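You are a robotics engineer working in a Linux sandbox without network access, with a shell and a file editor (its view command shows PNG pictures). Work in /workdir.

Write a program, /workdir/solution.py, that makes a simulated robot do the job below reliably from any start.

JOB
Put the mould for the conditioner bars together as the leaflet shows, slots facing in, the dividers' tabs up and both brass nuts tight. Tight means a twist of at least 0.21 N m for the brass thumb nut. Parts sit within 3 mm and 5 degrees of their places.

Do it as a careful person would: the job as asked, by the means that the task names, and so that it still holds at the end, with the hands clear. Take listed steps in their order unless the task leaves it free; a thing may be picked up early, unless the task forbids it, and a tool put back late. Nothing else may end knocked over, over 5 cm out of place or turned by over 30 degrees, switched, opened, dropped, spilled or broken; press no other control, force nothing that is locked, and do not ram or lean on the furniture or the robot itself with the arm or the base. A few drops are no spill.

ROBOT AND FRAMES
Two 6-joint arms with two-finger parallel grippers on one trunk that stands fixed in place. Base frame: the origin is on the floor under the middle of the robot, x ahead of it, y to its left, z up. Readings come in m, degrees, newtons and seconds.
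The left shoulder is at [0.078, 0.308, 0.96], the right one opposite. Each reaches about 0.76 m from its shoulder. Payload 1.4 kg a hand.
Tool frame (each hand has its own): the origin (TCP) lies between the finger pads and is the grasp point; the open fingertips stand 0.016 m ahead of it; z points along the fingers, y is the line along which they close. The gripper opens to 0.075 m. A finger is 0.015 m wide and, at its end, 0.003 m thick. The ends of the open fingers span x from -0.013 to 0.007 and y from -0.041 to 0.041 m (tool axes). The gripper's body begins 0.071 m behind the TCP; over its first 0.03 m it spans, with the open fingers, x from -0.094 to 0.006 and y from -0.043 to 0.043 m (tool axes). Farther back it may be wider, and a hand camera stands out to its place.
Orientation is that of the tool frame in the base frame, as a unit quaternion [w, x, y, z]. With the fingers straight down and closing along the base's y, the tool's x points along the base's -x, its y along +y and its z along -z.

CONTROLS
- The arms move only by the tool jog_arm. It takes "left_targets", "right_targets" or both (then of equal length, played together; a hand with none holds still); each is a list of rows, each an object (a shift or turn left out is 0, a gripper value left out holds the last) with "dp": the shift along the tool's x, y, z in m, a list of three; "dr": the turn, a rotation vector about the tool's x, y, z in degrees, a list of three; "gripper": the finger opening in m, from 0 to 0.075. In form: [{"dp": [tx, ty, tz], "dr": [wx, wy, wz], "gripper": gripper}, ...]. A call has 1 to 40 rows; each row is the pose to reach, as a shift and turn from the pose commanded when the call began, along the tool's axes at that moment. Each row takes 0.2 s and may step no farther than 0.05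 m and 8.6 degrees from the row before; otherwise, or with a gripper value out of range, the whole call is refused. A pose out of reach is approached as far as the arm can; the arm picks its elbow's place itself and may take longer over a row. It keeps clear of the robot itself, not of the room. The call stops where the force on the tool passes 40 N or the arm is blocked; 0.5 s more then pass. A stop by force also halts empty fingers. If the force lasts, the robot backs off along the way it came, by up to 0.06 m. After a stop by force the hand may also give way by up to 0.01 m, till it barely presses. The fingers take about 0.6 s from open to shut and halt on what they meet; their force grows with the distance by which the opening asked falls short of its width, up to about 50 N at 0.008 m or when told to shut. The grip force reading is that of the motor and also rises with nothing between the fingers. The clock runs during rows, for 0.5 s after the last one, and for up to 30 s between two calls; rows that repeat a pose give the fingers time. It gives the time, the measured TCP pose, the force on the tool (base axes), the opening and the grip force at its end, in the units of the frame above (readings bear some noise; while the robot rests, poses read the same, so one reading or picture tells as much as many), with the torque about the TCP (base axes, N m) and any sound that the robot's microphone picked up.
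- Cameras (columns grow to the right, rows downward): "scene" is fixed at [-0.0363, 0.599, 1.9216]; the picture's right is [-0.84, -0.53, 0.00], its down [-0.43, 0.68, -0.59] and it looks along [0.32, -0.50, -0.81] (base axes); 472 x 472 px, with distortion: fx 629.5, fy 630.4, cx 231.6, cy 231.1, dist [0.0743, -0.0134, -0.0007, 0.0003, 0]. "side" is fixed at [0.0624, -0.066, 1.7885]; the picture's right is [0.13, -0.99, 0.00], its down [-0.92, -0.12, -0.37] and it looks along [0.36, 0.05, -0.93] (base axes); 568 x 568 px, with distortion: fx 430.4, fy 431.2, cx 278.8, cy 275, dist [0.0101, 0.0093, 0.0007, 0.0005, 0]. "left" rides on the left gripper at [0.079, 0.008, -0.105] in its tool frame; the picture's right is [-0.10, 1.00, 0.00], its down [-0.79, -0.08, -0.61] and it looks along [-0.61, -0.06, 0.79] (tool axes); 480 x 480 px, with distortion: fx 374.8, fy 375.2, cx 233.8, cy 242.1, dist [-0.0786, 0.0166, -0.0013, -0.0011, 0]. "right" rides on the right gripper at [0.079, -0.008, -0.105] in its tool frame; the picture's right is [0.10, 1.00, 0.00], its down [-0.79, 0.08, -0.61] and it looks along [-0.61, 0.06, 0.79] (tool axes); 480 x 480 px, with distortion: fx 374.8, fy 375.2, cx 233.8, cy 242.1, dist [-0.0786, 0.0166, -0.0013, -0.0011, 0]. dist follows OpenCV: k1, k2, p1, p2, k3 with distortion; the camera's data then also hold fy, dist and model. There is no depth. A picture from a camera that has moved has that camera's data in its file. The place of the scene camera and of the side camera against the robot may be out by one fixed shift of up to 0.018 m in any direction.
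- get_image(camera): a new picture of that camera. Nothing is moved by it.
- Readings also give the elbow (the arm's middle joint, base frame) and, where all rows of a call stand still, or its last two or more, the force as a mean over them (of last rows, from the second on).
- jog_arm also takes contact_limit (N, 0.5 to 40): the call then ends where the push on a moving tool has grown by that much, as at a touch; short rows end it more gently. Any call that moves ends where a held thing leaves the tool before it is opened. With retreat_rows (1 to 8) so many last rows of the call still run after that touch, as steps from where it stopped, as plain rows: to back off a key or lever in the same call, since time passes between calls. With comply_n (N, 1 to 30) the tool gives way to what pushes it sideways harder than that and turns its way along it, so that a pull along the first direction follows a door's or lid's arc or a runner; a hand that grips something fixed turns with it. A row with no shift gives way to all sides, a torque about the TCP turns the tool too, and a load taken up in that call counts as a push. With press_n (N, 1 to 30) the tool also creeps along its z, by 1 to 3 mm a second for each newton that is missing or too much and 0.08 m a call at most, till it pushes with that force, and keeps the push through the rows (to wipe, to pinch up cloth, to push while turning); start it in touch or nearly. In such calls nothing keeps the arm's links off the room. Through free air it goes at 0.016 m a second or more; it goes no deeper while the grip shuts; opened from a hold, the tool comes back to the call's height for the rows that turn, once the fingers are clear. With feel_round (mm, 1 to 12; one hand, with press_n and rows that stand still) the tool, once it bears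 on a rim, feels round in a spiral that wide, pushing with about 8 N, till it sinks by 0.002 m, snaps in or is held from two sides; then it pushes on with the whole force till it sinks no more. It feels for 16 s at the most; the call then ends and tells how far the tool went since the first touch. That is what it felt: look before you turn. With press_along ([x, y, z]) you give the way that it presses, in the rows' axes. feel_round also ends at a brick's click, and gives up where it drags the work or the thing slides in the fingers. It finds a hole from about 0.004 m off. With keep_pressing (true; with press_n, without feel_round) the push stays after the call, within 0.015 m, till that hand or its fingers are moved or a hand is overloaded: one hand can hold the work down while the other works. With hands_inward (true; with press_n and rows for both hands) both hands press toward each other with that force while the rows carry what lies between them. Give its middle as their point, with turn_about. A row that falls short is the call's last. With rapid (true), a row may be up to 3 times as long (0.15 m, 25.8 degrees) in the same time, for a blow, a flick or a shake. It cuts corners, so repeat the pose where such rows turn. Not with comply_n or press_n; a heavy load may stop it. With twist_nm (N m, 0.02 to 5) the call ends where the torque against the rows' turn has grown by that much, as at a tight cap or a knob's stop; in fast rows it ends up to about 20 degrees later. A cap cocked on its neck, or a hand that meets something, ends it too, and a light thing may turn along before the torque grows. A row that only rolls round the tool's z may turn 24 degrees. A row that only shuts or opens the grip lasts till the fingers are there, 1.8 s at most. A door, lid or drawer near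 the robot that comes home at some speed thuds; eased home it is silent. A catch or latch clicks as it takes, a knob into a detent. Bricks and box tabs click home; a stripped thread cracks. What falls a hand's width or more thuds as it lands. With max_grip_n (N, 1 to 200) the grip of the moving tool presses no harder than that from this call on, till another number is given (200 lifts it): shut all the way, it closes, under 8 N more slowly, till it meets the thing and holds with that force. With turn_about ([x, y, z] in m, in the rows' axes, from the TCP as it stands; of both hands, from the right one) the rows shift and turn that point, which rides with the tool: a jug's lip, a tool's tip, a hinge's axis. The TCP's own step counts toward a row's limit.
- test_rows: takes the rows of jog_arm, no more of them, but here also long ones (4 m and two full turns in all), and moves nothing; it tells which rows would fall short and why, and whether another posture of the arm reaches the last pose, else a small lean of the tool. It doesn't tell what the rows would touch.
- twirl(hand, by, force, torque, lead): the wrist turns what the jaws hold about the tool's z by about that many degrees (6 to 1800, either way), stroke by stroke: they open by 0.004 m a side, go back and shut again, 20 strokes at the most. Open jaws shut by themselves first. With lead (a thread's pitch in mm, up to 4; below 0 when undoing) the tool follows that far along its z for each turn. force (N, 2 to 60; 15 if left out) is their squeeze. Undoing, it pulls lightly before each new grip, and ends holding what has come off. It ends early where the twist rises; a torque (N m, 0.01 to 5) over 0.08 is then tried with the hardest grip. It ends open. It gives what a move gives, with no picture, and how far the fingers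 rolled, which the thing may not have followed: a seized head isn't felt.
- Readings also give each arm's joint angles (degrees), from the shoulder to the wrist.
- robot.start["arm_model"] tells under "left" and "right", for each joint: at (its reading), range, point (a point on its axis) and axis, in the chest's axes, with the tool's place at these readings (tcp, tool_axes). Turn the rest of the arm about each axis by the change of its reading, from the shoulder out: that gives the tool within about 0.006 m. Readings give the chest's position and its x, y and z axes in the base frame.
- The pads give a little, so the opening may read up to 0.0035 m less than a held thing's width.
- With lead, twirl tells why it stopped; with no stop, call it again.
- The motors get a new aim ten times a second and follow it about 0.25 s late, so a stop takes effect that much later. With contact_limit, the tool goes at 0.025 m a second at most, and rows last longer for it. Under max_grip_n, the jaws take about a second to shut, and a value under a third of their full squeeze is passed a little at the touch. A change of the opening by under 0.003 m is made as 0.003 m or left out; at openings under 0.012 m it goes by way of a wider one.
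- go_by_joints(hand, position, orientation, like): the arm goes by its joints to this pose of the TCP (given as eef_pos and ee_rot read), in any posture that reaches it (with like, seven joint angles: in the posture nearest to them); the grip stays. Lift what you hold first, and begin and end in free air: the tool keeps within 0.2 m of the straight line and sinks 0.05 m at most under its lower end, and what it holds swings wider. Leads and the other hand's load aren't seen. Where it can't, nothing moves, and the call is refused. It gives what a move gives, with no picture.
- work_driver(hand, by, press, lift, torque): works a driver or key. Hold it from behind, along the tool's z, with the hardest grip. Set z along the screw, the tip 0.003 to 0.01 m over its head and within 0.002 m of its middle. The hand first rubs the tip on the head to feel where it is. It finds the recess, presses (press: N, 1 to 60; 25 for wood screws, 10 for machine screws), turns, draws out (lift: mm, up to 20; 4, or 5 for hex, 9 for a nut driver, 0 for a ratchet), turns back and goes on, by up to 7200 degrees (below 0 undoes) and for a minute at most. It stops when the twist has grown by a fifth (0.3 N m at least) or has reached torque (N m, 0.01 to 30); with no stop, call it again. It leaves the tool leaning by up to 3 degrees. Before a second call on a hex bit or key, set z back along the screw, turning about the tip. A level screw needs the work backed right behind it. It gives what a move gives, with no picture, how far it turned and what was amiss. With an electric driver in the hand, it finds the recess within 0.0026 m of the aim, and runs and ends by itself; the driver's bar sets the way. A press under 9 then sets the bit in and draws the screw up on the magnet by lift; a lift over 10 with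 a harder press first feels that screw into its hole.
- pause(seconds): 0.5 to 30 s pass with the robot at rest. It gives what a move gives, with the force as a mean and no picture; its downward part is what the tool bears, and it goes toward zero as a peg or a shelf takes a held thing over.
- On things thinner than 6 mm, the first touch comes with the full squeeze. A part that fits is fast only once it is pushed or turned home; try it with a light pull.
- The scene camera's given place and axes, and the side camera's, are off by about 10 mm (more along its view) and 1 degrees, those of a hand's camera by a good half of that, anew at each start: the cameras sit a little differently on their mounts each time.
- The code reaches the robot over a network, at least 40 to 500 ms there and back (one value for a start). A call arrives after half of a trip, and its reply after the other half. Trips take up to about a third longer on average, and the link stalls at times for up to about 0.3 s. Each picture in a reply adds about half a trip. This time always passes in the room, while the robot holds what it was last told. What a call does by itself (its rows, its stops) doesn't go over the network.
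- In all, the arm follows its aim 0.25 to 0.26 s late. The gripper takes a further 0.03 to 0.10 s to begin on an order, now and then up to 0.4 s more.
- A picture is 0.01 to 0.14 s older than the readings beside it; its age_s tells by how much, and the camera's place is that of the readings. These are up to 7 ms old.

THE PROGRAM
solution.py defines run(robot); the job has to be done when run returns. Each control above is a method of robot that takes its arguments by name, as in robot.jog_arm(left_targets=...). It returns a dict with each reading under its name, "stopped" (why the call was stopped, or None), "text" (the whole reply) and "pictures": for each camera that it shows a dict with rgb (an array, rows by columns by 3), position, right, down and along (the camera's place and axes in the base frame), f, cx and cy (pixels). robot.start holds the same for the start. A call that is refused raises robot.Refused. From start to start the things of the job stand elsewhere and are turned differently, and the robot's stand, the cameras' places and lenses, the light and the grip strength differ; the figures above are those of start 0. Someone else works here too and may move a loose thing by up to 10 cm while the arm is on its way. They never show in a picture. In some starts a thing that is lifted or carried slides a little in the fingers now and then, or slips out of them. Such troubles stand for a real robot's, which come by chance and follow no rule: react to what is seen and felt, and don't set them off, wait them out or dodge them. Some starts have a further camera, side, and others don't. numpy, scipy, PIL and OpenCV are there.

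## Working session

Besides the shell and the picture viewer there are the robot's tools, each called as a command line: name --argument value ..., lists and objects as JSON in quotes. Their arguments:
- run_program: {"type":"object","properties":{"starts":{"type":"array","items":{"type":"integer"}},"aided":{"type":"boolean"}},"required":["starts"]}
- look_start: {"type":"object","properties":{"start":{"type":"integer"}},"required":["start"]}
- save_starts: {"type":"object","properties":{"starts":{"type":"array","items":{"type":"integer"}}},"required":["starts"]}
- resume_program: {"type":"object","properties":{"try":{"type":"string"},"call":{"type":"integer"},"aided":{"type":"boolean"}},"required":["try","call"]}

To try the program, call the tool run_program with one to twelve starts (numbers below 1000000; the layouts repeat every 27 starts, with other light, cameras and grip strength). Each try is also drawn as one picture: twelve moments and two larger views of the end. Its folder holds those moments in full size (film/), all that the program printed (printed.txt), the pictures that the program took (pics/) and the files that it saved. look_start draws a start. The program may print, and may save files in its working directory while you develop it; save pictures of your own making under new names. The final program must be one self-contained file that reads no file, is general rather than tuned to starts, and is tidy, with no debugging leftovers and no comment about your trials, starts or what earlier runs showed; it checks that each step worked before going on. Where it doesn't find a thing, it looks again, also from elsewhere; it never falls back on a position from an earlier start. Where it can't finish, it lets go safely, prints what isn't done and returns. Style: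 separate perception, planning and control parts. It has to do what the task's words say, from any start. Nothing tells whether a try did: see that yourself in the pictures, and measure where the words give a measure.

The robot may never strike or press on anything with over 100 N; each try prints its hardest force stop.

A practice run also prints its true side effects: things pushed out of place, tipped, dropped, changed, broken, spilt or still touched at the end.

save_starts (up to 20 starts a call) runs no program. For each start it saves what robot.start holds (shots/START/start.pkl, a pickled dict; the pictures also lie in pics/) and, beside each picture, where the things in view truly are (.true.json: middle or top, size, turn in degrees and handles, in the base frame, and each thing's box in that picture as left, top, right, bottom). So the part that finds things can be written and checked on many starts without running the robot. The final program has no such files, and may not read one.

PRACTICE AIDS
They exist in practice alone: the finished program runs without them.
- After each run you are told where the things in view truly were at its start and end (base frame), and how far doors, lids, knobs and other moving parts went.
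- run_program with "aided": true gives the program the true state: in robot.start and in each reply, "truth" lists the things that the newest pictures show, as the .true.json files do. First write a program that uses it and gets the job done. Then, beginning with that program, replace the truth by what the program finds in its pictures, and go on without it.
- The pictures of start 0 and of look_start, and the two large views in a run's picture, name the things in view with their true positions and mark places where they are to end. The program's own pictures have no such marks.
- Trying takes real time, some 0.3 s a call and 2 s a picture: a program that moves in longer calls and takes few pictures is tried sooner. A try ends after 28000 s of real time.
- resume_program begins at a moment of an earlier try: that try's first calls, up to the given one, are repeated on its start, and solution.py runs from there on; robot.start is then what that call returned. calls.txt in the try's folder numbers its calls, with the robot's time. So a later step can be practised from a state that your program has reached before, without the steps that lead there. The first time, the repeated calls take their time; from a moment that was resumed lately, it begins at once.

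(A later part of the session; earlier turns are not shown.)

```bash
cd /workdir && cat src/g_site.py src/h_arm.py
```

```text
# ======================================================================================
# Planning: a place for the base
# ======================================================================================

PULL_COST = 1.0
GYRATION = 0.08     # the radius at which the base's friction on the table acts
# What it costs if a part can't go to its seat in the grasp that took it.
DETOURS = {SIDE: 2.5, WALL: 3.0, DIVIDER: 6.0, BAR: 1.5, NUT: 1.0}


def place_of(frame):
    """A pose on the table as x, y and yaw."""
    return np.r_[frame[:2, 3], heading(frame)]


def on_table(places):
    return pose(places * (1, 1, 0) + TABLE_Z * Z, turns(2, places[..., 2]))


def stud_offsets(places, studs):
    """From the middle of the base to a stud, +1 or -1."""
    return STUD_X * MM * np.stack([studs * np.cos(places[..., 2]), studs * np.sin(places[..., 2])], -1)


def pulled(places, studs, steps):
    """Where the base slides when a stud makes a short step."""
    offsets = stud_offsets(places, studs)
    moment = offsets[..., 0] * steps[..., 1] - offsets[..., 1] * steps[..., 0]
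    turned = places + moment[..., None] / (GYRATION ** 2 + (STUD_X * MM) ** 2) * Z
    turned[..., :2] += offsets + steps - stud_offsets(turned, studs)
    return turned


class Site:
    """Finds the pulls at the base's studs that bring all the work within the arms' reach.

    parts lists the loose parts, each as its shape, its pose and the obstacles around it.
    """

    RIM = thin_out(BASE.points[abs(BASE.points[:, 2] - FEET * MM) < 1e-4], 0.02)

    def __init__(self, arms, parts, obstacles, table):
        self.arms = arms
        self.shoulders = np.array([arm.kinematics.origin[:2] for arm in arms.values()])
        cells = obstacles.GRID.index(MAP.points)
        free = (cv2.dilate(table.astype(np.uint8), np.ones((15, 15), np.uint8))
                & (obstacles.ground[cells] == TABLE_Z) & (obstacles.things[cells] == 0))
        self.gaps = cv2.distanceTransform(free, cv2.DIST_L2, 5) * MAP.cell
        self.grasps = {shape: [grasp for grasp in GRASPS[shape] if grasp.tool[2, 2] < -0.75
                               and (shape is not NUT or grasp.tool[2, 2] < -0.99)] for shape in SEATS}
        self.takes = {shape: [] for shape in SEATS}
        for shape, frame, around in parts:
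            costs = taking_holds(arms, around, shape, frame, self.grasps[shape]).costs.min(0)
            if np.isfinite(costs).any():
                self.takes[shape].append(costs - costs.min())

    def gap(self, places):
        return self.gaps[MAP.index(carry(on_table(places), self.RIM))].min(-1)

    def radii(self, places, studs):
        """How far a stud is from each shoulder."""
        return length((places[:, :2] + stud_offsets(places, studs))[:, None] - self.shoulders)

    def rough_cost(self, places):
        return sum(np.interp(self.radii(places, stud).min(1), (0.2, 0.28, 0.42, 0.45, 0.48, 0.7),
                             (5, 0, 0, 0.5, 2, 24)) for stud in (-1, 1))

    def cost(self, places):
        """How hard the job is with the base at each of some places."""
        bases = on_table(places)[:, None]
        sweeps = np.array([[max(len(stroke(arm.kinematics, nut)) for arm in self.arms.values())
                            for nut in nuts] for nuts in bases @ SEATS[NUT]])
        total = self.rough_cost(places) + (2 * np.pi / ((sweeps + 4) * STROKE_STEP)).sum(1)
        for shape, seats in SEATS.items():
            costs = seating_holds(self.arms, None, shape, bases @ seats, self.grasps[shape], LEAVING[:1]).costs
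            costs = costs.reshape(len(places), len(seats), -1, costs.shape[1]).min(2)
            detour = costs.min(2).clip(max=20) + DETOURS[shape]
            total += np.mean([np.minimum((costs + take).min(2), detour) for take in self.takes[shape]]
                             or [detour], 0).sum(1)
        return total

    def successors(self, places):
        """All single pulls from some places: whence, the stud, the shift, and the place reached."""
        whence, studs, angles = np.array(list(itertools.product(
            range(len(places)), (-1, 1), range(0, 360, 20)))).T
        steps, places = 0.01 * turns(2, angles * DEG)[:, :2, 0], places[whence]
        hands = self.radii(places, studs) < 0.64
        least = np.minimum(self.gap(places), 12 * MM) - 1 * MM
        out = []
        for count in range(1, 15):
            places = pulled(places, studs, steps)
            hands &= (abs(self.radii(places, studs) - 0.46) < 0.18) & (self.gap(places) > least)[:, None]
            places, whence, studs, steps, least, hands = (
                column[hands.any(1)] for column in (places, whence, studs, steps, least, hands))
            if count > 1:
                out.append((whence, studs, count * steps, places))
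        return [np.concatenate(column) for column in zip(*out)]

    def pulls(self, base, depth=4, beam=600):
        """The first pulls, as stud and shift, of the plans that are better than staying; best first."""
        start = place_of(base)[None]
        whence, studs, shifts, places = self.successors(start)
        if not len(places):
            return []
        firsts, spent = np.arange(len(places)), PULL_COST + 4 * length(shifts)
        plans = [(places, firsts, spent)]
        for _ in range(depth - 1):
            kept = self.promising(places, spent, beam)
            whence, _, steps, places = self.successors(places[kept])
            firsts, spent = firsts[kept][whence], spent[kept][whence] + PULL_COST + 4 * length(steps)
            plans.append((places, firsts, spent))
        places, firsts, spent = (np.concatenate(column) for column in zip(*plans))
        spent = spent + 0.4 * abs(places[:, 2] - start[0, 2])
        kept = self.promising(places, spent, 300)
        gains = self.cost(start) - self.cost(places[kept]) - spent[kept]
        order = np.argsort(-gains)[:np.count_nonzero(gains > 0)]
        return [(studs[k], shifts[k]) for k in dict.fromkeys(firsts[kept][order])]

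    def promising(self, places, spent, count):
        """Picks places that are cheap to reach, look good and differ from each other."""
        order = np.argsort(spent + self.rough_cost(places))
        cells = np.floor(places[order] / (0.015, 0.015, 8 * DEG))
        return order[np.sort(np.unique(cells, axis=0, return_index=True)[1])[:count]]


def hold_for_pull(arms, obstacles, base, stud, shift):
    """The best hold on a stud from which the hand can make a shift; None if there is none."""
    frames = base @ pose(stud * STUD_X * MM * X, turns(2, np.arange(0, 180, 10) * DEG))
    before, after = (Holds(arms, around, shifted(frames, np.r_[offset, 0]), GRASPS[BASE], TAKING[:1])
                     for around, offset in ((obstacles, 0 * shift), (None, shift)))
    costs = before.costs + after.costs
    if np.isinf(costs.min()):
        return None
    return before.hold(*np.unravel_index(costs.argmin(), costs.shape))
# ======================================================================================
# Control: one soft arm
# ======================================================================================

FRICTION = np.array([0.42, 1.3, 0.85, 0.85, 0.85, 0.85]) * DEG
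SAG = np.array([0.08, 0.1, 0.35, 0, 0, 0]) * DEG
# How far each joint may miss a small step; the shoulder and the elbow stick and slip.
COARSENESS = np.array([0.08, 0.4, 0.5, 0.12, 0.12, 0.12]) * DEG
STIFFNESS = np.array([80.0, 80, 80, 10, 10, 10])    # N m per radian
WEIGHTS = {SIDE: 1.4, WALL: 0.3, DIVIDER: 0.1, BAR: 0.6, NUT: 0.45}    # N
SHOULDER, ROLL = 1, 5


class Trouble(Exception):
    """A step can't go on as planned."""


class Lost(Trouble):
    """A part isn't where it was thought to be."""

    def __init__(self, body, how="isn't where it was"):
        super().__init__(f"the {body.shape.name} {how}")
        self.body = body


class Arm:
    """Moves an arm along joint paths. Each joint is led by the angle that its friction holds
    back, which is learnt from where the moves end.

    Joint angles given to its methods are true ones, as the estimate has them.
    """

    def __init__(self, robot, hand, estimate):
        self.robot, self.hand, self.estimate = robot, hand, estimate
        self.state = estimate.arms[hand]
        self.kinematics, self.nominal = self.state.kinematics, self.state.nominal
        self.lead = np.stack([-SAG, FRICTION], 1)
        self.lead_doubt = np.array([np.diag([f, 0.3 * f]) ** 2 for f in FRICTION])
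        self.grip = WIDE_OPEN
        self.load, self.grasp = None, None      # the part that it carries, and how it took it
        self.read(robot.start)
        self.command, self.anchored = self.reading.copy(), False

    # ---- readings

    def read(self, reply):
        """Takes in a reply; the tool's place is read more finely than the joints."""
        joints = np.delete(reply[f"{self.hand}_joint angles"], 2) * DEG
        tool, axes, points = self.nominal.chain(joints)
        lever = np.cross(axes, tool[:3, 3] - points)
        miss = np.array(reply[f"{self.hand}_eef_pos"]) - tool[:3, 3]
        self.reading = joints + lever @ np.linalg.solve(lever.T @ lever + 0.01 * np.eye(3), miss)
        self.estimate.note_joints(self.hand, self.reading)
        self.state.opening = reply[f"{self.hand}_grip_width"]
        self.reply = reply

    @property
    def joints(self):
        state = self.state
        return state.joints + self.estimate.joint_errors(self.hand, state.joints, state.lag, state.noise)

    @property
    def tool(self):
        return self.estimate.tool(self.hand)

    def picture(self):
        shot = self.robot.get_image(camera=self.hand)["pictures"][self.hand]
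        return self.estimate.add_picture(self.hand, shot)

    # ---- commands

    def rows(self, commands):
        """jog_arm's rows that lead from the standing command through joint commands."""
        relative = inverse(self.nominal.tool(self.command)) @ self.nominal.tool(commands)
        return [{"dp": frame[:3, 3].tolist(), "dr": (rotvec(frame) / DEG).tolist(),
                 "gripper": float(self.grip)} for frame in relative]

    def call(self, control, **arguments):
        try:
            self.read(getattr(self.robot, control)(**arguments))
        except self.robot.Refused as refusal:
            raise Trouble(f"a move was refused: {refusal}") from refusal

    def send(self, commands, **options):
        """Plays joint commands, one to a row; steps too long for a row are divided."""
        steps, last = [], self.command
        for command in np.clip(commands, JOINT_LOW - 8 * DEG * (np.arange(6) == 2), JOINT_HIGH):
            twist = twist_between(*self.nominal.tool(np.array([last, command])))
            count = int(max(length(twist[:3]) / 0.045, length(twist[3:]) / (8.4 * DEG))) + 1
            steps += list(np.linspace(last, command, count + 1)[1:])
            last = command
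        for start in range(0, len(steps), 40):
            part = np.array(steps[start:start + 40])
            self.call("jog_arm", **{f"{self.hand}_targets": self.rows(part)}, **options)
            self.command = part[-1]
            stopped = self.reply["stopped"] or "out of reach" in self.reply["text"]
            if stopped:
                self.lose_command()
                self.call("pause", seconds=1.0)
            if self.load and self.state.opening < 0.4 * self.grasp.width:
                raise Lost(self.load, "slipped out of the fingers")
            if stopped:
                raise Trouble(f"the {self.hand} arm was stopped")

    def lose_command(self):
        """After a stop, the standing command is only known to lie near the readings."""
        self.command, self.anchored = self.reading.copy(), False

    def anchor(self):
        """Makes the standing command known exactly; the hand must be in free air."""
        if self.anchored:
            return
        command = np.clip(self.reading + self.offset(self.reading), JOINT_LOW, JOINT_HIGH)
        tool = self.nominal.tool(command)
        self.call("go_by_joints", hand=self.hand, position=tool[:3, 3].tolist(),
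                  orientation=np.roll(Rotation.from_matrix(tool[:3, :3]).as_quat(), 1).tolist(),
                  like=np.insert(command / DEG, 2, 0).tolist())
        self.command, self.anchored = command, True

    def offset(self, readings, force=0 * Z):
        """What a command must add to hold the arm and its load, and to push with a force."""
        tool, axes, points = self.nominal.chain(readings)
        torques = np.cross(axes, tool[..., None, :3, 3] - points) @ force
        if self.load:
            centre = carry(tool @ self.load.frame, self.load.shape.centre[None])
            torques += np.cross(axes, centre - points)[..., 2] * WEIGHTS[self.load.shape]
        return self.lead[:, 0] + torques / STIFFNESS

    def as_read(self, path):
        """The readings at which the arm truly has these joint angles."""
        state = self.state
        steps = np.diff(np.vstack([self.joints, path]), axis=0)
        out, lag = [], state.lag
        for joints, step in zip(path, steps):
            lag = np.clip(lag - step / PLAY, -1, 1)
            reading = joints - self.estimate.values[state.offsets]
            out.append(joints - self.estimate.joint_errors(self.hand, reading, lag, state.noise))
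        return np.array(out)

    def paced(self, goals, pace):
        """Readings along a path, at most pace metres apart, and closer at a long path's ends."""
        goals = np.vstack([self.state.joints, goals])
        tools = self.nominal.tool(goals)
        turn = length(rotvec(tools[1:, :3, :3] @ np.swapaxes(tools[:-1, :3, :3], 1, 2)))
        steps = np.maximum(length(np.diff(tools[:, :3, 3], axis=0)), 0.3 * turn)
        travelled = np.r_[0, np.cumsum(steps + 1e-9)]
        count = int(travelled[-1] / pace) + 1
        marks = np.arange(count + 1.0)
        if count > 3:
            marks = np.sort(np.r_[marks, 0.4, count - 0.4])
        return np.array([np.interp(marks / count * travelled[-1], travelled, column)
                         for column in goals.T]).T

    def follow(self, path, pace=0.035, free=True, wait=2, extra=0.0, force=0 * Z, ease=True,
               grip=None, **options):
        """Moves along a joint path, pushing with a force, and then eases the joints' drive.

        A move that may end in a touch isn't free, and teaches nothing about friction.
        extra adds to the lead of the joints that move. With grip, the fingers move first.
        """
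        goals = self.paced(self.as_read(path), pace)
        drives = [np.zeros(6)]
        for step in np.diff(goals, axis=0):
            drives.append(np.clip(drives[-1] + step / (0.04 * DEG), -1, 1))
        commands = list(goals + self.offset(goals, force) + (self.lead[:, 1] + extra) * drives)[1:]
        for waypoint in goals[2:-2]:
            self.estimate.note_joints(self.hand, waypoint)
        self.grip = self.grip if grip is None else grip
        self.send(np.array([self.command] * (grip is not None) + commands + commands[-1:] * wait
                           + [goals[-1] + self.offset(goals[-1])] * ease), **options)
        if free and self.anchored:
            self.learn(commands[-1], drives[-1], (self.reading - goals[0]) * drives[-1] > 0.15 * DEG)

    def relax(self):
        """Takes the strain out of the joints, where they are."""
        self.follow(self.joints[None], free=False, wait=0, ease=False)

    def learn(self, command, drive, moved):
        """Updates each moved joint's lead from how far it stayed behind its command."""
        misses = command - self.reading - self.offset(self.reading) - drive * self.lead[:, 1]
        for j in np.flatnonzero(moved & (abs(drive) == 1)):
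            row = np.array([1, drive[j]])
            doubt = self.lead_doubt[j] + np.diag([0.04, 0.02]) ** 2 * DEG ** 2
            gain = doubt @ row / (row @ doubt @ row + (0.25 * FRICTION[j]) ** 2)
            self.lead[j] += gain * np.clip(misses[j], -2 * FRICTION[j], 2 * FRICTION[j])
            self.lead_doubt[j] = doubt - np.outer(gain, row @ doubt)

    def glide(self, tool, pace=0.012, **options):
        """Moves the tool along a straight line."""
        path = self.kinematics.solve(straight(self.tool, tool))
        if (self.kinematics.room(path) < min(self.kinematics.room(self.joints), 0) - 3 * DEG).any():
            raise Trouble("a place is out of reach")
        self.follow(path, pace, **options)

    def lift(self, height, **options):
        """Raises the tool by a height, or as far as it will go."""
        paths = [raised(self.kinematics, self.tool, share * height) for share in (1, 0.7, 0.4, 0)]
        self.follow(next(path for path in paths if path is not None), 0.018, free=False, **options)

    def back_off(self, distance=APPROACH, **options):
        """Draws the tool back along its own axis, or else upward."""
        tool = backed_off(self.tool, distance)
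        if self.kinematics.room(self.kinematics.solve(tool)) > -2 * DEG:
            self.glide(tool, free=False, **options)
        else:
            self.lift(distance, **options)

    def twist(self):
        """The torque, beyond the wrist's friction, with which the hand turns clockwise."""
        strain = STIFFNESS[ROLL] * self.kinematics.sign * (self.command - self.reading)[ROLL]
        felt = self.reply[f"{self.hand}_moment"][2]
        return (strain + felt) / 2 - 0.8 * STIFFNESS[ROLL] * self.lead[ROLL, 1]

    def correction(self, joints, miss, point, weights):
        """The change of the fewest and finest joints that takes back a weighted miss.

        miss is the twist about a point that is wanted at these joint angles.
        """
        _, axes, points = self.kinematics.chain(joints)
        design = weights @ np.vstack([np.cross(axes, point - points).T, axes.T])
        best, best_cost = np.zeros(6), length(weights @ miss) ** 2
        for moving in list(itertools.product((False, True), repeat=6))[1:]:
            columns = design * moving
            change = np.linalg.solve(columns.T @ columns + np.eye(6) / (4 * DEG) ** 2,
                                     columns.T @ weights @ miss)
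            cost = (length(weights @ miss - design @ change) ** 2 + ((columns * COARSENESS) ** 2).sum()
                    + (change ** 2).sum() / (4 * DEG) ** 2)
            if cost < best_cost:
                best, best_cost = change, cost
        return best

    def settle(self, aim, weights, tries=6):
        """Nudges the joints until a weighted miss is under 1; gives its last size.

        aim gives the joint angles, the twist wanted there and the point that it is about.
        """
        extra = np.zeros(6)
        for attempt in range(tries + 1):
            joints, miss, point = aim()
            change = self.correction(joints, miss, point, weights)
            if length(weights @ miss) < 1 or attempt == tries or not change.any():
                return length(weights @ miss)
            before = self.reading
            self.follow((self.joints + change)[None], wait=1, extra=extra)
            short = abs(change) - (self.reading - before) * np.sign(change)
            extra = np.where(short > 0.5 * abs(change), extra + np.minimum(short, 0.4 * FRICTION), 0)

    def settle_at(self, tool, weights, tries=4):
        return self.settle(lambda: (self.joints, twist_between(self.tool, tool), self.tool[:3, 3]),
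                           weights, tries)

    def set_grip(self, opening, **options):
        """Moves only the fingers."""
        self.grip = opening
        self.send(self.command[None], **options)
```

```bash
cd /workdir && cat src/i_cell.py src/k_job.py
```

```text
# ======================================================================================
# Control: moving about the table and looking at it
# ======================================================================================

class Cell:
    """The robot at its table: what it knows, and how it moves and looks about."""

    def __init__(self, robot):
        self.estimate = Estimate()
        self.arms = {hand: Arm(robot, hand, self.estimate) for hand in HANDS}
        self.finder = Finder(self.estimate)
        self.base = None
        self.backdrop = np.full(MAP.shape[1], 0.6)
        self.table = np.zeros(MAP.shape, bool)
        self.last_seen = {}     # for each shape that has gone missing, where that was

    # ---- what is where

    def bodies(self, shape):
        return [body for body in self.estimate.bodies if body.shape is shape]

    def seated(self, shape):
        return [body for body in self.bodies(shape) if body.seat is not None]

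    def loose(self, shape):
        return [body for body in self.bodies(shape) if body.seat is None]

    def missing(self, shape):
        return len(SEATS[shape]) - len(self.bodies(shape))

    def free_seats(self, shape):
        return np.array([seat for seat in SEATS[shape] if all(
            length(body.seat[:3, 3] - seat[:3, 3]) > 1 * MM for body in self.seated(shape))])

    def placed(self, without=None, hand=None):
        """The shapes with their poses: those on the table but one, and a hand with its load."""
        return [(shape, self.estimate.where(body)) for body in self.estimate.bodies
                for shape in [body.shape] * (body is not without) + [HOLDER] * body.in_holder
                if body.parent not in HANDS or body.parent == hand
                ] + (self.estimate.hand_shapes(hand) if hand else [])

    def obstacles(self, without=None, hand=None):
        return Obstacles(self.finder.boards, self.backdrop, self.placed(without, hand))

    def centre(self, body):
        return carry(self.estimate.where(body), body.shape.centre[None])[0]

    def lose(self, body):
        """Notes that a part has to be looked for."""
        self.last_seen[body.shape] = self.centre(body)
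        for arm in self.arms.values():
            if arm.load is body:
                arm.load = None
        if body is not self.base and body in self.estimate.bodies:
            self.estimate.forget(body)

    # ---- moving

    def outline(self, arm, grip=None):
        """Points all over a hand and what it holds, in the tool frame."""
        points = hand_points(arm.state.eye, max(grip or 0, arm.state.opening), coarse=True)
        if arm.load is None:
            return points
        return np.vstack([points, carry(arm.load.frame, thin_out(arm.load.shape.points, 8 * MM))])

    def travel(self, arm, joints, grip=None):
        """Takes a hand to a posture, clear of everything."""
        if not arm.anchored:
            self.come_clear(arm)
        path = plan_way(arm.kinematics, self.obstacles(hand=other(arm.hand)), self.outline(arm, grip),
                        arm.joints, joints)
        if path is None:
            raise Trouble("there is no clear way")
        arm.follow(path, grip=grip)

    def come_clear(self, arm):
        """Brings a hand into free air, from wherever a trouble has left it."""
        if arm.load is None and arm.grip == 0:
            arm.set_grip(min(arm.state.opening + 0.012, WIDE_OPEN))
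        obstacles, points = self.obstacles(), self.outline(arm)
        heights = np.arange(0, 0.1, 0.02)
        gaps = obstacles.clearance(shifted(arm.tool, np.outer(heights, Z)), points)
        if gaps[0] < 20 * MM:
            arm.lift(heights[gaps.clip(max=20 * MM).argmax()])
        arm.anchor()

    def park(self, arm):
        goal = polar_posture(arm.kinematics, *PARKING)
        if abs(arm.joints - goal).max() > 20 * DEG:
            self.travel(arm, goal)

    def use(self, hand):
        """Gives an arm, with the other one out of its way."""
        self.park(self.arms[other(hand)])
        return self.arms[hand]

    # ---- looking

    def sight(self, picture, body, doubt=None):
        """Fits a part that may have moved by a covariance, or failing that by more, to a picture.

        Tells whether the picture shows it.
        """
        saved = self.estimate.snapshot()
        for scale, least in ((1, 0), (25, 0.6))[:1 if doubt is None else 2]:
            if doubt is not None:
                self.estimate.loosen(body, scale * doubt)
            fit = self.estimate.fit(picture, body, attempts=3 if scale == 1 else 6)
            if convincing(fit) and fit.edges > least:
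                self.estimate.accept(picture, body, fit)
                return True
            self.estimate.restore(saved)
        return False

    def look_round(self, point, count):
        """Yields pictures of a point from directions far apart, taken with an empty hand."""
        hand = min(HANDS, key=lambda hand: length(point - self.arms[hand].kinematics.origin)
                   + (self.arms[hand].load is not None))
        arm = self.use(hand)
        joints, tools, sights = view_postures(arm.kinematics, arm.state.eye, point, (0.22, 0.29, 0.38))
        points = self.outline(arm, WIDE_OPEN)
        fine = ((self.obstacles().clearance(tools, points) >= 24 * MM)
                & (carry(tools, points)[..., 2].min(1) > PARTS_TOP + 15 * MM) & (tools[:, 2, 2] < -0.5))
        costs = np.where(fine, 12 * length((tools @ arm.state.eye)[:, :3, 3] - point), np.inf)
        costs += RANDOM.uniform(0, 0.3, len(costs))
        for _ in range(count * fine.any()):
            best = (costs + 0.6 * length(joints - arm.joints)).argmin()
            self.travel(arm, joints[best], grip=None if arm.load else WIDE_OPEN)
            yield arm.picture()
            costs += 5 * np.exp(-(length(sights - sights[best]) / 0.4) ** 2)

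    def sweep(self, jitter=0.0):
        """Pictures of the whole table, taken with each empty hand from high postures."""
        pictures = []
        for hand in HANDS:
            arm = self.use(hand)
            if arm.load is None:
                self.come_clear(arm)
                self.park(arm)
                for index, posture in enumerate(SURVEY):
                    posture = posture + jitter * RANDOM.uniform(-1, 0, 5) * (12, 0.03, 0, 0, 20)
                    arm.follow(swept(arm.joints, polar_posture(arm.kinematics, *posture)),
                               grip=None if index else WIDE_OPEN)
                    pictures.append(arm.picture())
                    if index in (0, 1, 4, 8):
                        self.check_fingers(pictures[-1])
        return pictures

    def check_fingers(self, picture):
        """Finds a camera's true mount from how it shows the open fingers."""
        fit = self.estimate.fit_fingers(picture)
        if fit and fit.edges > 0.7:
            self.estimate.accept(picture, None, fit)

    def survey(self):
        """Finds the base, the boards and the parts; looks again for those that are missing."""
        for _ in range(2):
            pictures = self.sweep(jitter=self.estimate.taken > 0)
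            if self.base is None:
                self.base = self.finder.find_base(pictures)
                if self.base is None:
                    raise Trouble("the base wasn't found")
                self.finder.map_boards(pictures)
            self.take_stock(pictures)
            if not any(map(self.missing, SEATS)):
                break

    def take_stock(self, pictures):
        """Enters the missing parts that pictures show."""
        for shape in SEATS:
            self.finder.find(shape, pictures, self.missing(shape))
        self.backdrop = np.maximum(self.backdrop, backdrop_line(self.finder.boards, self.placed()))
        if not self.table.any():
            self.table = table_top(self.finder.boards, self.backdrop, self.estimate.where(self.base))

    def search(self, shape):
        """Looks for a missing part where it was last seen or, without such a place, everywhere."""
        if shape in self.last_seen:
            self.take_stock(list(self.look_round(np.r_[self.last_seen.pop(shape)[:2], BOARD_Z], 4)))
        if self.missing(shape):
            self.take_stock(self.sweep(jitter=1))

    def find_base(self):
        """Finds the base again if it has moved."""
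        if BASE not in self.last_seen:
            return
        pictures = list(self.look_round(self.centre(self.base), 3))
        if not (len(self.finder.refine(self.base, pictures)) > 1
                or self.finder.find_again(self.base, pictures)
                or self.finder.find_again(self.base, self.sweep(jitter=1))):
            raise Trouble("the base wasn't found")
        del self.last_seen[BASE]
# ======================================================================================
# Control: the job
# ======================================================================================

class Job:
    """Works through the leaflet. After a trouble, a step goes on from how things then stand."""

    def __init__(self, robot):
        self.cell = Cell(robot)
        self.estimate, self.handling = self.cell.estimate, Handling(self.cell)
        self.failures = Counter()   # of taking a part with a hand and a grasp
        self.fumbles = 0            # moves in a row that failed with the part in the hand

    def run(self):
        try:
            self.persist(self.cell.survey, 4)
            self.persist(self.site_base, 6)
            for shape, seats in SEATS.items():
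                self.persist(partial(self.fit_parts, shape), 10 + 2 * len(seats))
        except Trouble as trouble:
            print(f"Giving up: {trouble}.")
        for step in (self.let_go, self.park):
            try:
                self.persist(step, 3)
            except Trouble as trouble:
                print(f"Not cleared away: {trouble}.")
        self.report()

    def persist(self, step, attempts):
        """Calls a step till it ends without trouble."""
        for attempt in range(attempts):
            try:
                for arm in self.cell.arms.values() if attempt else []:
                    self.cell.come_clear(arm)
                return step()
            except Trouble as trouble:
                if isinstance(trouble, Lost):
                    self.cell.lose(trouble.body)
                if attempt == attempts - 1:
                    raise
                print(f"Trying again: {trouble}.")

    def site_base(self):
        """Drags the base to where the arms can reach all of its seats, unless they can already."""
        cell, arms = self.cell, self.estimate.arms
        parts = [(shape, self.estimate.where(body), cell.obstacles(body))
                 for shape in SEATS for body in cell.loose(shape)]
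        site = Site(arms, parts, cell.obstacles(cell.base), cell.table)
        for _ in range(7):
            cell.find_base()
            base, obstacles = self.estimate.where(cell.base), cell.obstacles()
            for stud, shift in site.pulls(base)[:12]:
                hold = hold_for_pull(arms, obstacles, base, stud, shift)
                if hold:
                    self.handling.drag(hold, stud, shift)
                    break
            else:
                break

    def fit_parts(self, shape):
        """Puts all parts of a shape in their places, one move at a time."""
        cell = self.cell
        for _ in range(16 * len(SEATS[shape])):
            cell.find_base()
            slack = [nut for nut in cell.seated(NUT) if not nut.tight]
            if self.carrier():
                self.leave(self.carrier())
            elif slack:
                Screwing(cell, slack[0]).tighten()
            elif not len(cell.free_seats(shape)):
                return
            elif shape in cell.last_seen or not cell.loose(shape):
                cell.search(shape)
                if not cell.loose(shape):
                    raise Trouble(f"a {shape.name} wasn't found")
            else:
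                self.take(shape)
        raise Trouble(f"the {shape.name} gets no nearer to its place")

    def carrier(self):
        return next((arm for arm in self.cell.arms.values() if arm.load), None)

    def route(self, shape, without=None, held=None):
        seats = self.estimate.where(self.cell.base) @ self.cell.free_seats(shape)
        return Route(self.estimate.arms, self.cell.obstacles(without), shape, seats, held)

    def take(self, shape):
        """Picks up the part of a shape that is easiest to bring to a free seat."""
        cell = self.cell
        bodies = [body for body in cell.loose(shape) if body.parent is cell.base][:1] or cell.loose(shape)
        route = self.route(shape, bodies[0] if len(bodies) == 1 else None)
        for regrasps in (False, True):
            if regrasps:
                route.add_regrasps(cell.table)
            cost, hold, body = min((route.best_take(self.estimate.where(body), cell.obstacles(body),
                                                    self.failures) + (body,) for body in bodies),
                                   key=lambda option: option[0])
            if cost < REGRASP_COST + 4:
                break
        if np.isinf(cost):
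            raise Lost(body, "can't be taken where it is")
        self.failures[hold.hand, hold.grasp] += 1
        self.fumbles = 0
        self.handling.pick(body, hold)
        self.failures[hold.hand, hold.grasp] -= 1

    def held_route(self, arm):
        """The route for the part in a hand, and its state there."""
        held = replace(arm.grasp, tool=inverse(arm.load.frame), cost=0.0, swings=False, leeway=1.0)
        route = self.route(arm.load.shape, held=held)
        return route, route.held_state(arm.hand)

    def leave(self, arm):
        """Takes the part in a hand to its seat or, where this grasp won't do, on to another grasp."""
        route, state = self.held_route(arm)
        if self.fumbles > 2:
            route.options[0, state] = np.inf
        if np.isinf(route.remaining[state]):
            route.add_regrasps(self.cell.table)
        self.fumbles += 1
        if np.isinf(route.remaining[state]) or self.fumbles > 5:
            self.let_go()
            raise Trouble("a part had to be put down")
        move, hold = route.best_move(state)
        if move == "rest":
            self.handling.put_down(arm, hold)
        elif move == "pass":
            self.handling.hand_over(arm, *hold)
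        elif arm.load.shape is NUT:
            Insertion(self.handling, arm, hold).start_nut()
        else:
            Insertion(self.handling, arm, hold).seat_part()
        self.fumbles = 0

    def let_go(self):
        """Sets down what a hand still holds, in any way that it can rest."""
        arm = self.carrier()
        if arm is None:
            return
        body, obstacles = arm.load, self.cell.obstacles()
        held = replace(arm.grasp, tool=inverse(body.frame), leeway=1.0)
        rotations = [rotation for group in RESTS[body.shape] for rotation in group]
        holds = Holds(self.estimate.arms, obstacles,
                      free_rests(body.shape, rotations, obstacles, self.cell.table), [held], TAKING[:1])
        state = HANDS.index(arm.hand)
        if not np.isfinite(holds.costs[:, state]).any():
            raise Trouble(f"there is no place to put the {body.shape.name} down")
        self.handling.put_down(arm, holds.hold(holds.costs[:, state].argmin(), state), by_sight=False)

    def park(self):
        for arm in self.cell.arms.values():
            self.cell.park(arm)

    def report(self):
        undone = [f"{len(self.cell.free_seats(shape))} x {shape.name} not in place"
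                  for shape in SEATS if len(self.cell.free_seats(shape))]
        undone += ["a nut not tight" for nut in self.cell.seated(NUT) if not nut.tight]
        print("Not done: " + ", ".join(undone) + "." if undone else "The mould is assembled.")


def run(robot):
    Job(robot).run()
```

```bash
cd /workdir && cat src/j_skills.py
```

```text
# ======================================================================================
# Control: what the hands do with the parts
# ======================================================================================

GRIP_FORCE, HARDEST = 25, 200
HOVER = 7 * MM
TIGHT = 0.30        # N m, with a margin over the 0.21 asked for

# How far things may have moved unseen: on the table, in the fingers and on the base.
NUDGE = spread((1.5, 1.5, 0.3), (0.3, 0.3, 1))
SLIDE = spread((2.5, 0.3, 2.5), (0.6, 4, 0.6))
CREEP = spread((0.8, 0.8, 0.02), (0.01, 0.01, 0.3))
RATTLE = spread((0.3, 0.15, 0.02), (0.3, 0.02, 0.05))

# What a part may miss as it enters: shifts (mm) and turns (degrees) along its own axes.
FITS = {SIDE: ((1.2, 0.9, 50), (2, 0.8, 0.4)), WALL: ((1.0, 0.7, 50), (2, 2, 1)),
        DIVIDER: ((1.0, 0.7, 50), (2, 2, 1)), BAR: ((0.6, 0.6, 50), (2, 2, 1.5)),
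        NUT: ((0.6, 0.6, 50), (1.5, 1.5, 90))}


def tolerance(frame, shift, turn):
    """Weights for a twist in the room, from what may be missed along a frame's axes."""
    return np.diag(np.diag(spread(shift, turn)) ** -0.5) @ both(frame).T


def in_fingers(frame, grasp):
    """A part's pose in the tool frame once the fingers have centred it and turned it square."""
    contact = carry(frame, grasp.contact[None])[0]
    closing = frame[:3, :3] @ grasp.tool[:3, 1]
    axis = np.cross(closing, Y)
    swing = rot(unit(axis) * np.arctan2(length(axis), closing[1]))
    return pose(contact * (1, 0, 1), swing) @ shifted(frame, -contact)


class Handling:
    """Taking parts, putting them down, handing them over and dragging the base."""

    def __init__(self, cell):
        self.cell, self.estimate = cell, cell.estimate

    def approach(self, arm, hold, distance=APPROACH):
        self.cell.travel(arm, arm.kinematics.solve(backed_off(hold.tool, distance)), grip=hold.opening)

    def grip(self, arm, body, hold, doubt, force=GRIP_FORCE):
        """Brings a hand that has approached a part to it by sight, and shuts it.

        Gives the part's pose in the tool frame.
        """
        planned = self.estimate.where(body)

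        def aim():
            frame = self.estimate.where(body) @ inverse(planned) @ hold.frame
            return replace(hold, frame=squared_up(body.shape, frame, hold.frame[:3, 1]))

        play = (hold.opening - hold.grasp.width) / 2 / MM
        for distance in (APPROACH, 0.018)[:1 if play > 6 else 2]:
            if distance < APPROACH:
                arm.glide(backed_off(aim().tool, distance))
            if not self.cell.sight(arm.picture(), body, doubt):
                raise Lost(body)
            if not close_to(hold.tool, aim().tool, 10, 12):
                raise Trouble(f"the {body.shape.name} has moved")
            arm.settle_at(backed_off(aim().tool, distance),
                          tolerance(hold.tool, (3, min(2, play / 4), 8), (3, 4, 3)), tries=3)
        try:
            return self.close_in(arm, body, aim(), force)
        except Trouble:
            arm.back_off(grip=hold.opening)
            raise

    def close_in(self, arm, body, hold, force):
        """Puts the fingers round a part and shuts them; round a flat one they rest on its support."""
        fingertips = carry(hold.tool, hand_points(arm.state.eye, hold.opening, coarse=True))
        flat = (body.parent is None and fingertips[:, 2].min()
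                < carry(self.estimate.where(body), body.shape.corners)[:, 2].min() + 3 * MM)
        if flat:
            arm.glide(shifted(hold.tool, -2 * MM * Z), 0.008, free=False, force=-2 * Z, ease=False)
        else:
            arm.glide(hold.tool, free=False)
            arm.settle_at(hold.tool, tolerance(hold.tool, (2, 1.5, 2), (3, 4, 2)), tries=3)
        frame = inverse(arm.tool) @ hold.frame
        if hold.lean:
            arm.glide(tipping(hold.frame, hold.grasp, hold.lean), 0.006, free=False,
                      grip=hold.grasp.width + 0.004 + 0.028 * abs(np.sin(hold.lean)))
        arm.set_grip(0.0, max_grip_n=force)
        if not max(hold.grasp.width - 4 * MM, 1.2 * MM) < arm.state.opening < hold.grasp.width + 0.8 * MM:
            raise Lost(body, "wasn't gripped squarely")
        return in_fingers(frame, hold.grasp)

    def take_over(self, arm, body, hold, frame):
        """Notes that a hand now carries a part."""
        self.estimate.assume(body, arm.hand, frame, spread((2, 0.7, 2), (1.5, 3, 1.5)))
        arm.load, arm.grasp = body, hold.grasp

    def check_hand(self, arm, picture=None):
        """Finds how a part lies in the fingers."""
        if not self.cell.sight(picture or arm.picture(), arm.load, SLIDE):
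            raise Trouble(f"the {arm.load.shape.name} can't be made out in the fingers")

    def pick(self, body, hold):
        """Takes a part and lifts it clear of what it stood in."""
        arm = self.cell.use(hold.hand)
        height = 0.01 + ENTRY[body.shape] if body.parent is self.cell.base else 0
        self.approach(arm, hold)
        frame = self.grip(arm, body, hold, NUDGE)
        if body.in_holder:
            self.estimate.add_body(HOLDER, self.estimate.where(body), spread(1, 1))
            body.in_holder = False
        self.take_over(arm, body, hold, frame)
        arm.lift(max(height, 0.03))
        self.check_hand(arm)

    def bring(self, arm, hold, height):
        """Carries a part to a height over its place, and checks that it hasn't slid on the way."""
        planned = arm.load.frame
        self.cell.travel(self.cell.use(arm.hand), arm.kinematics.solve(shifted(hold.tool, height * Z)))
        picture = arm.picture()
        self.check_hand(arm, picture)
        if not close_to(planned, squared_up(arm.load.shape, arm.load.frame, planned[:3, 1]), 5, 7):
            raise Trouble(f"the {arm.load.shape.name} has slid in the fingers")
        return picture

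    def release(self, arm, opening, parent=None):
        body, arm.load = arm.load, None
        arm.relax()
        self.estimate.reparent(body, parent)
        arm.back_off(grip=opening)

    def put_down(self, arm, hold, by_sight=True):
        """Sets a part down on the table or a board."""
        body = arm.load
        if by_sight:
            self.bring(arm, hold, 0.02)
        else:
            self.cell.travel(self.cell.use(arm.hand), arm.kinematics.solve(shifted(hold.tool, 0.03 * Z)))
        frame = squared_up(body.shape, hold.frame, (arm.tool @ body.frame)[:3, 1])
        tool = frame @ inverse(body.frame)
        arm.settle_at(shifted(tool, 0.012 * Z), tolerance(pose(), (4, 4, 6), (2, 2, 5)), tries=2)
        arm.glide(shifted(tool, -2 * MM * Z), 0.006, free=False, force=-1.5 * Z)
        self.release(arm, hold.opening)
        self.estimate.assume(body, None, shifted(frame, (self.estimate.where(body) - frame)[:3, 3] * (1, 1, 0)),
                             spread((2, 2, 0.7), (1, 1, 3)))
        if not self.cell.sight(arm.picture(), body, NUDGE):
            raise Lost(body, "didn't stay where it was put")

    def hand_over(self, giver, give, take):
        """Passes a part to the other hand in the air."""
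        body, taker = giver.load, self.cell.arms[take.hand]
        self.bring(giver, give, 0)
        giver.settle_at(give.frame @ inverse(body.frame), tolerance(pose(), 5, 2))
        take = replace(take, frame=self.estimate.where(body))
        self.approach(taker, take, STANDOFF)
        try:
            taker.glide(backed_off(take.tool), 0.02)
            frame = self.grip(taker, body, take, SLIDE / 4)
        except Trouble as trouble:
            taker.back_off(STANDOFF - APPROACH)
            raise Trouble(str(trouble)) from trouble
        giver.load = None
        self.take_over(taker, body, take, frame)
        giver.back_off(STANDOFF, grip=give.opening)
        self.cell.park(giver)
        self.check_hand(taker)

    def drag(self, hold, stud, shift):
        """Drags the base by a stud, pulling harder till the hand has come far enough."""
        base, arm = self.cell.base, self.cell.use(hold.hand)
        self.approach(arm, hold)
        self.grip(arm, base, hold, CREEP, HARDEST)
        start, place = arm.tool, place_of(self.estimate.where(base))
        way, force = np.r_[unit(shift), 0], 5.0
        self.cell.lose(base)
        for _ in range(4):
            arm.glide(shifted(start, np.r_[shift, 0]), 0.01, free=False, force=force * way, ease=False)
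            moved = (arm.tool - start)[:3, 3]
            short = length(shift) - moved @ way
            if short < 8 * MM:
                break
            force = min(force + 1 + 120 * short, 20)
        arm.relax()
        arm.back_off(grip=hold.opening)
        for _ in range(10):
            place = pulled(place, stud, moved[:2] / 10)
        lever = lever_matrix(np.r_[-stud_offsets(place, stud), 0])
        self.estimate.assume(base, None, on_table(place),
                             lever @ spread((5, 5, 0.3), (0.05, 0.05, 8)) @ lever.T)


class Insertion:
    """Lowers a held part into a seat, which is given in the base's frame."""

    def __init__(self, handling, arm, hold):
        self.handling, self.cell, self.estimate = handling, handling.cell, handling.estimate
        self.arm, self.body, self.hold = arm, arm.load, hold
        self.seat = inverse(self.estimate.where(self.cell.base)) @ hold.frame
        self.entry = ENTRY[self.body.shape]

    def place(self, height):
        """The part's pose in the room at a height over its seat."""
        seat = true_seat(self.body.shape, self.seat, self.cell.seated(SIDE))
        return shifted(self.estimate.where(self.cell.base) @ seat, height * Z)

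    def tool_at(self, height):
        return self.place(height) @ inverse(self.body.frame)

    def miss(self):
        """The twist from the seat to the part."""
        return twist_between(self.place(0), self.estimate.where(self.body))

    def on_arc(self, joints, height):
        """These joint angles with the shoulder turned till the part is at a height over its seat.

        That one joint moves it down without the jerks of the others.
        """
        joints = joints.copy()
        for _ in range(3):
            tool, axes, points = self.arm.kinematics.chain(joints)
            foot = (tool @ self.body.frame)[:3, 3]
            rate = np.cross(axes[SHOULDER], foot - points[SHOULDER])[2]
            joints[SHOULDER] += (self.place(height)[2, 3] - foot[2]) / rate
        return joints

    def landing(self):
        """The joints with which the part would enter from here, and by what it would miss."""
        joints = self.on_arc(self.arm.joints, self.entry)
        part = self.arm.kinematics.tool(joints) @ self.body.frame
        return joints, twist_between(part, self.place(self.entry)), part[:3, 3]

    def look(self, picture):
        """Fits the base and the sides on it to a picture."""
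        if not self.cell.sight(picture, self.cell.base, CREEP):
            raise Lost(self.cell.base)
        for side in self.cell.seated(SIDE):
            self.estimate.loosen(side, RATTLE)
            self.cell.sight(picture, side)

    def line_up(self):
        """Hovers so that the part will drop into what guides it."""
        arm = self.arm
        joints = arm.kinematics.solve(self.tool_at(self.entry))
        if arm.kinematics.room(joints) < -1 * DEG:
            raise Trouble("a place is out of reach")
        arm.follow(self.on_arc(joints, self.entry + HOVER)[None])
        for _ in range(2):
            picture = arm.picture()
            self.look(picture)
            self.cell.sight(picture, self.body, SLIDE / 10)
            arm.settle(self.landing, tolerance(self.place(0), *FITS[self.body.shape]))

    def sink(self, height, slack, pushes, wiggle):
        """Goes down to a height, with harder pushes, and sideways ones, while it stays above it."""
        for push, (x, y) in itertools.product(pushes, [(0, 0)] + [(0, 1), (0, -1), (1, 0), (-1, 0)] * wiggle):
            self.arm.glide(self.tool_at(height - 2 * MM), free=False, wait=1,
                           force=self.place(0)[:3, :3] @ (1.5 * x, 1.5 * y, -push))
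            if self.miss()[2] < height + slack:
                break
        return self.miss()[2] < height + max(slack, 3 * MM)

    def descend(self, floor, wiggle):
        """Tells whether the part goes down to a height over its seat."""
        inside = max(self.entry - 7 * MM, floor - 3 * MM)
        self.arm.follow(self.on_arc(self.arm.joints, inside)[None], pace=0.005, free=False)
        if self.miss()[2] > inside + 4 * MM and not self.sink(inside, 4 * MM, [1.5], wiggle):
            return False
        return self.sink(floor, 1.2 * MM, [1.5, 3.5, 6], wiggle)

    def push_home(self, floor=0.0, check=lambda: True):
        """Lines the part up and lowers it; while that fails it draws it out and tries again."""
        for attempt in range(3):
            self.look(self.handling.bring(self.arm, self.hold, self.entry + 0.022))
            self.line_up()
            if self.descend(floor, wiggle=attempt > 0) and check():
                return
            self.arm.glide(shifted(self.arm.tool, (self.entry + 0.02 - self.miss()[2]) * Z), free=False)
        raise Trouble(f"the {self.body.shape.name} won't go into its place")

    def let_go(self, floor=0.0):
        """Opens the hand and looks whether the part sits in its seat; if not, it counts as loose."""
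        cell, estimate, body = self.cell, self.estimate, self.body
        self.handling.release(self.arm, self.hold.opening, cell.base)
        seat = inverse(estimate.where(cell.base)) @ self.place(floor)
        estimate.assume(body, cell.base, seat, spread((0.8, 0.8, 2.5), (1, 1, 0.7)))
        for picture in itertools.chain([self.arm.picture()], cell.look_round(cell.centre(body), 2)):
            cell.sight(picture, cell.base, CREEP)
            if cell.sight(picture, body, spread((0.5, 0.5, 1.5), 0.7)):
                if close_to(seat, squared_up(body.shape, body.frame, seat[:3, 1]), 3.5, 4.5):
                    break
        else:
            if close_to(seat, squared_up(body.shape, body.frame, seat[:3, 1]), 3.5, 4.5):
                raise Lost(body, "isn't to be seen in its place")
            raise Trouble(f"the {body.shape.name} doesn't sit in its place")
        body.seat = self.seat
        if body.shape is SIDE:
            seat = pose(np.r_[body.frame[:2, 3], seat[2, 3]], turns(2, heading(body.frame)))
        estimate.assume(body, cell.base, seat, spread((0.7, 0.4, 0.1), (0.7, 0.05, 0.2)))

    def seat_part(self):
        self.push_home()
        self.let_go()

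    def start_nut(self):
        """Sets a nut on its stud and turns it till it holds against a light pull."""
        arm, nut = self.arm, self.body

        def sweep():
            return stroke(arm.kinematics, self.place(THREAD_START), inverse(nut.frame))

        def takes_thread():
            axis = self.estimate.where(nut)
            tools = axis @ pose(rotation=turns(2, -STROKE_STEP * np.arange(count))) @ inverse(nut.frame)
            arm.follow(arm.kinematics.solve(tools), 0.025, free=False, force=-2.5 * Z)
            before = arm.tool
            arm.glide(shifted(before, 6 * MM * Z), free=False, force=1.5 * Z, ease=False)
            return arm.tool[2, 3] - before[2, 3] < 4 * MM

        tools = sweep()[2:-1]
        count = len(tools)
        if count < 5:
            raise Trouble("the nut can't be turned from here")
        self.hold = replace(self.hold, frame=shifted(tools[0] @ nut.frame, -THREAD_START * Z))
        self.seat = inverse(self.estimate.where(self.cell.base)) @ self.hold.frame
        self.push_home(THREAD_START, takes_thread)
        self.let_go(THREAD_START)


class Screwing:
    """Runs a nut down its stud, stroke by stroke, till the wrist meets the torque."""

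    OPENING = 0.046

    def __init__(self, cell, nut):
        self.cell, self.estimate, self.nut = cell, cell.estimate, nut
        self.arm = cell.use(max(HANDS, key=lambda hand: len(self.sweep(cell.arms[hand]))))

    @property
    def height(self):
        return self.nut.frame[2, 3] - self.nut.seat[2, 3]

    def sweep(self, arm):
        return stroke(arm.kinematics, shifted(self.estimate.where(self.cell.base) @ self.nut.seat,
                                              max(self.height, 0) * Z))

    def look(self):
        """Checks where the base is, and how far down the nut has come."""
        picture = self.arm.picture()
        if not self.cell.sight(picture, self.cell.base, CREEP):
            raise Lost(self.cell.base)
        return self.cell.sight(picture, self.nut, spread((0.1, 0.1, 1), 0.1))

    def swing_back(self):
        """Opens the fingers and takes them to the start of a stroke; gives that stroke."""
        arm, tools = self.arm, self.sweep(self.arm)
        if len(tools) < 5:
            raise Trouble("a stud is out of reach")
        path = arm.kinematics.solve(tools)
        arm.follow(path[abs(path - arm.joints)[:, ROLL].argmin()::-1], 0.04, wait=1, grip=self.OPENING)
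        arm.settle_at(tools[0], tolerance(tools[0], (2, 2, 2.5), (3, 3, 20)), tries=2)
        return path

    def tighten(self):
        arm, nut = self.arm, self.nut
        tools = self.sweep(arm)
        if len(tools) < 5:
            raise Trouble("a stud is out of reach")
        self.cell.travel(arm, arm.kinematics.solve(shifted(tools[0], 0.025 * Z)), grip=self.OPENING)
        if not self.look():
            raise Lost(nut)
        arm.glide(self.sweep(arm)[0], free=False)
        squeeze, turned, resisted = 30.0, 0.0, 0
        for count in itertools.count(1):
            path = self.swing_back()
            if count % 4 == 0:
                self.look()
            arm.follow(path, 0.04, free=False, force=-1.5 * Z, ease=False, grip=0.0, max_grip_n=squeeze)
            if arm.state.opening < 0.024:
                raise Lost(nut)
            turned += len(path) * STROKE_STEP
            nut.frame = shifted(nut.frame, -Z * min(len(path) * STROKE_STEP / (2 * np.pi) * THREAD_PITCH,
                                                    self.height))
            twist = arm.twist()
            resisted = resisted + 1 if twist > 0.4 * TIGHT else 0
            if twist > TIGHT and (resisted > 1 or twist > 1.1 * TIGHT):
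                break
            if resisted > 1:
                squeeze = min(1.25 * squeeze, 60)
            if resisted > 6 or turned > 2 * np.pi * 2.2 * THREAD_START / THREAD_PITCH:
                arm.back_off(grip=self.OPENING)
                raise Trouble("the nut doesn't come tight")
        arm.relax()
        arm.back_off(grip=self.OPENING)
        self.estimate.loosen(nut, spread((0, 0, 3), 0))
        if not self.look() or self.height > 2.5 * MM:
            raise Trouble("the nut isn't seen down on its bar")
        nut.tight = True
```

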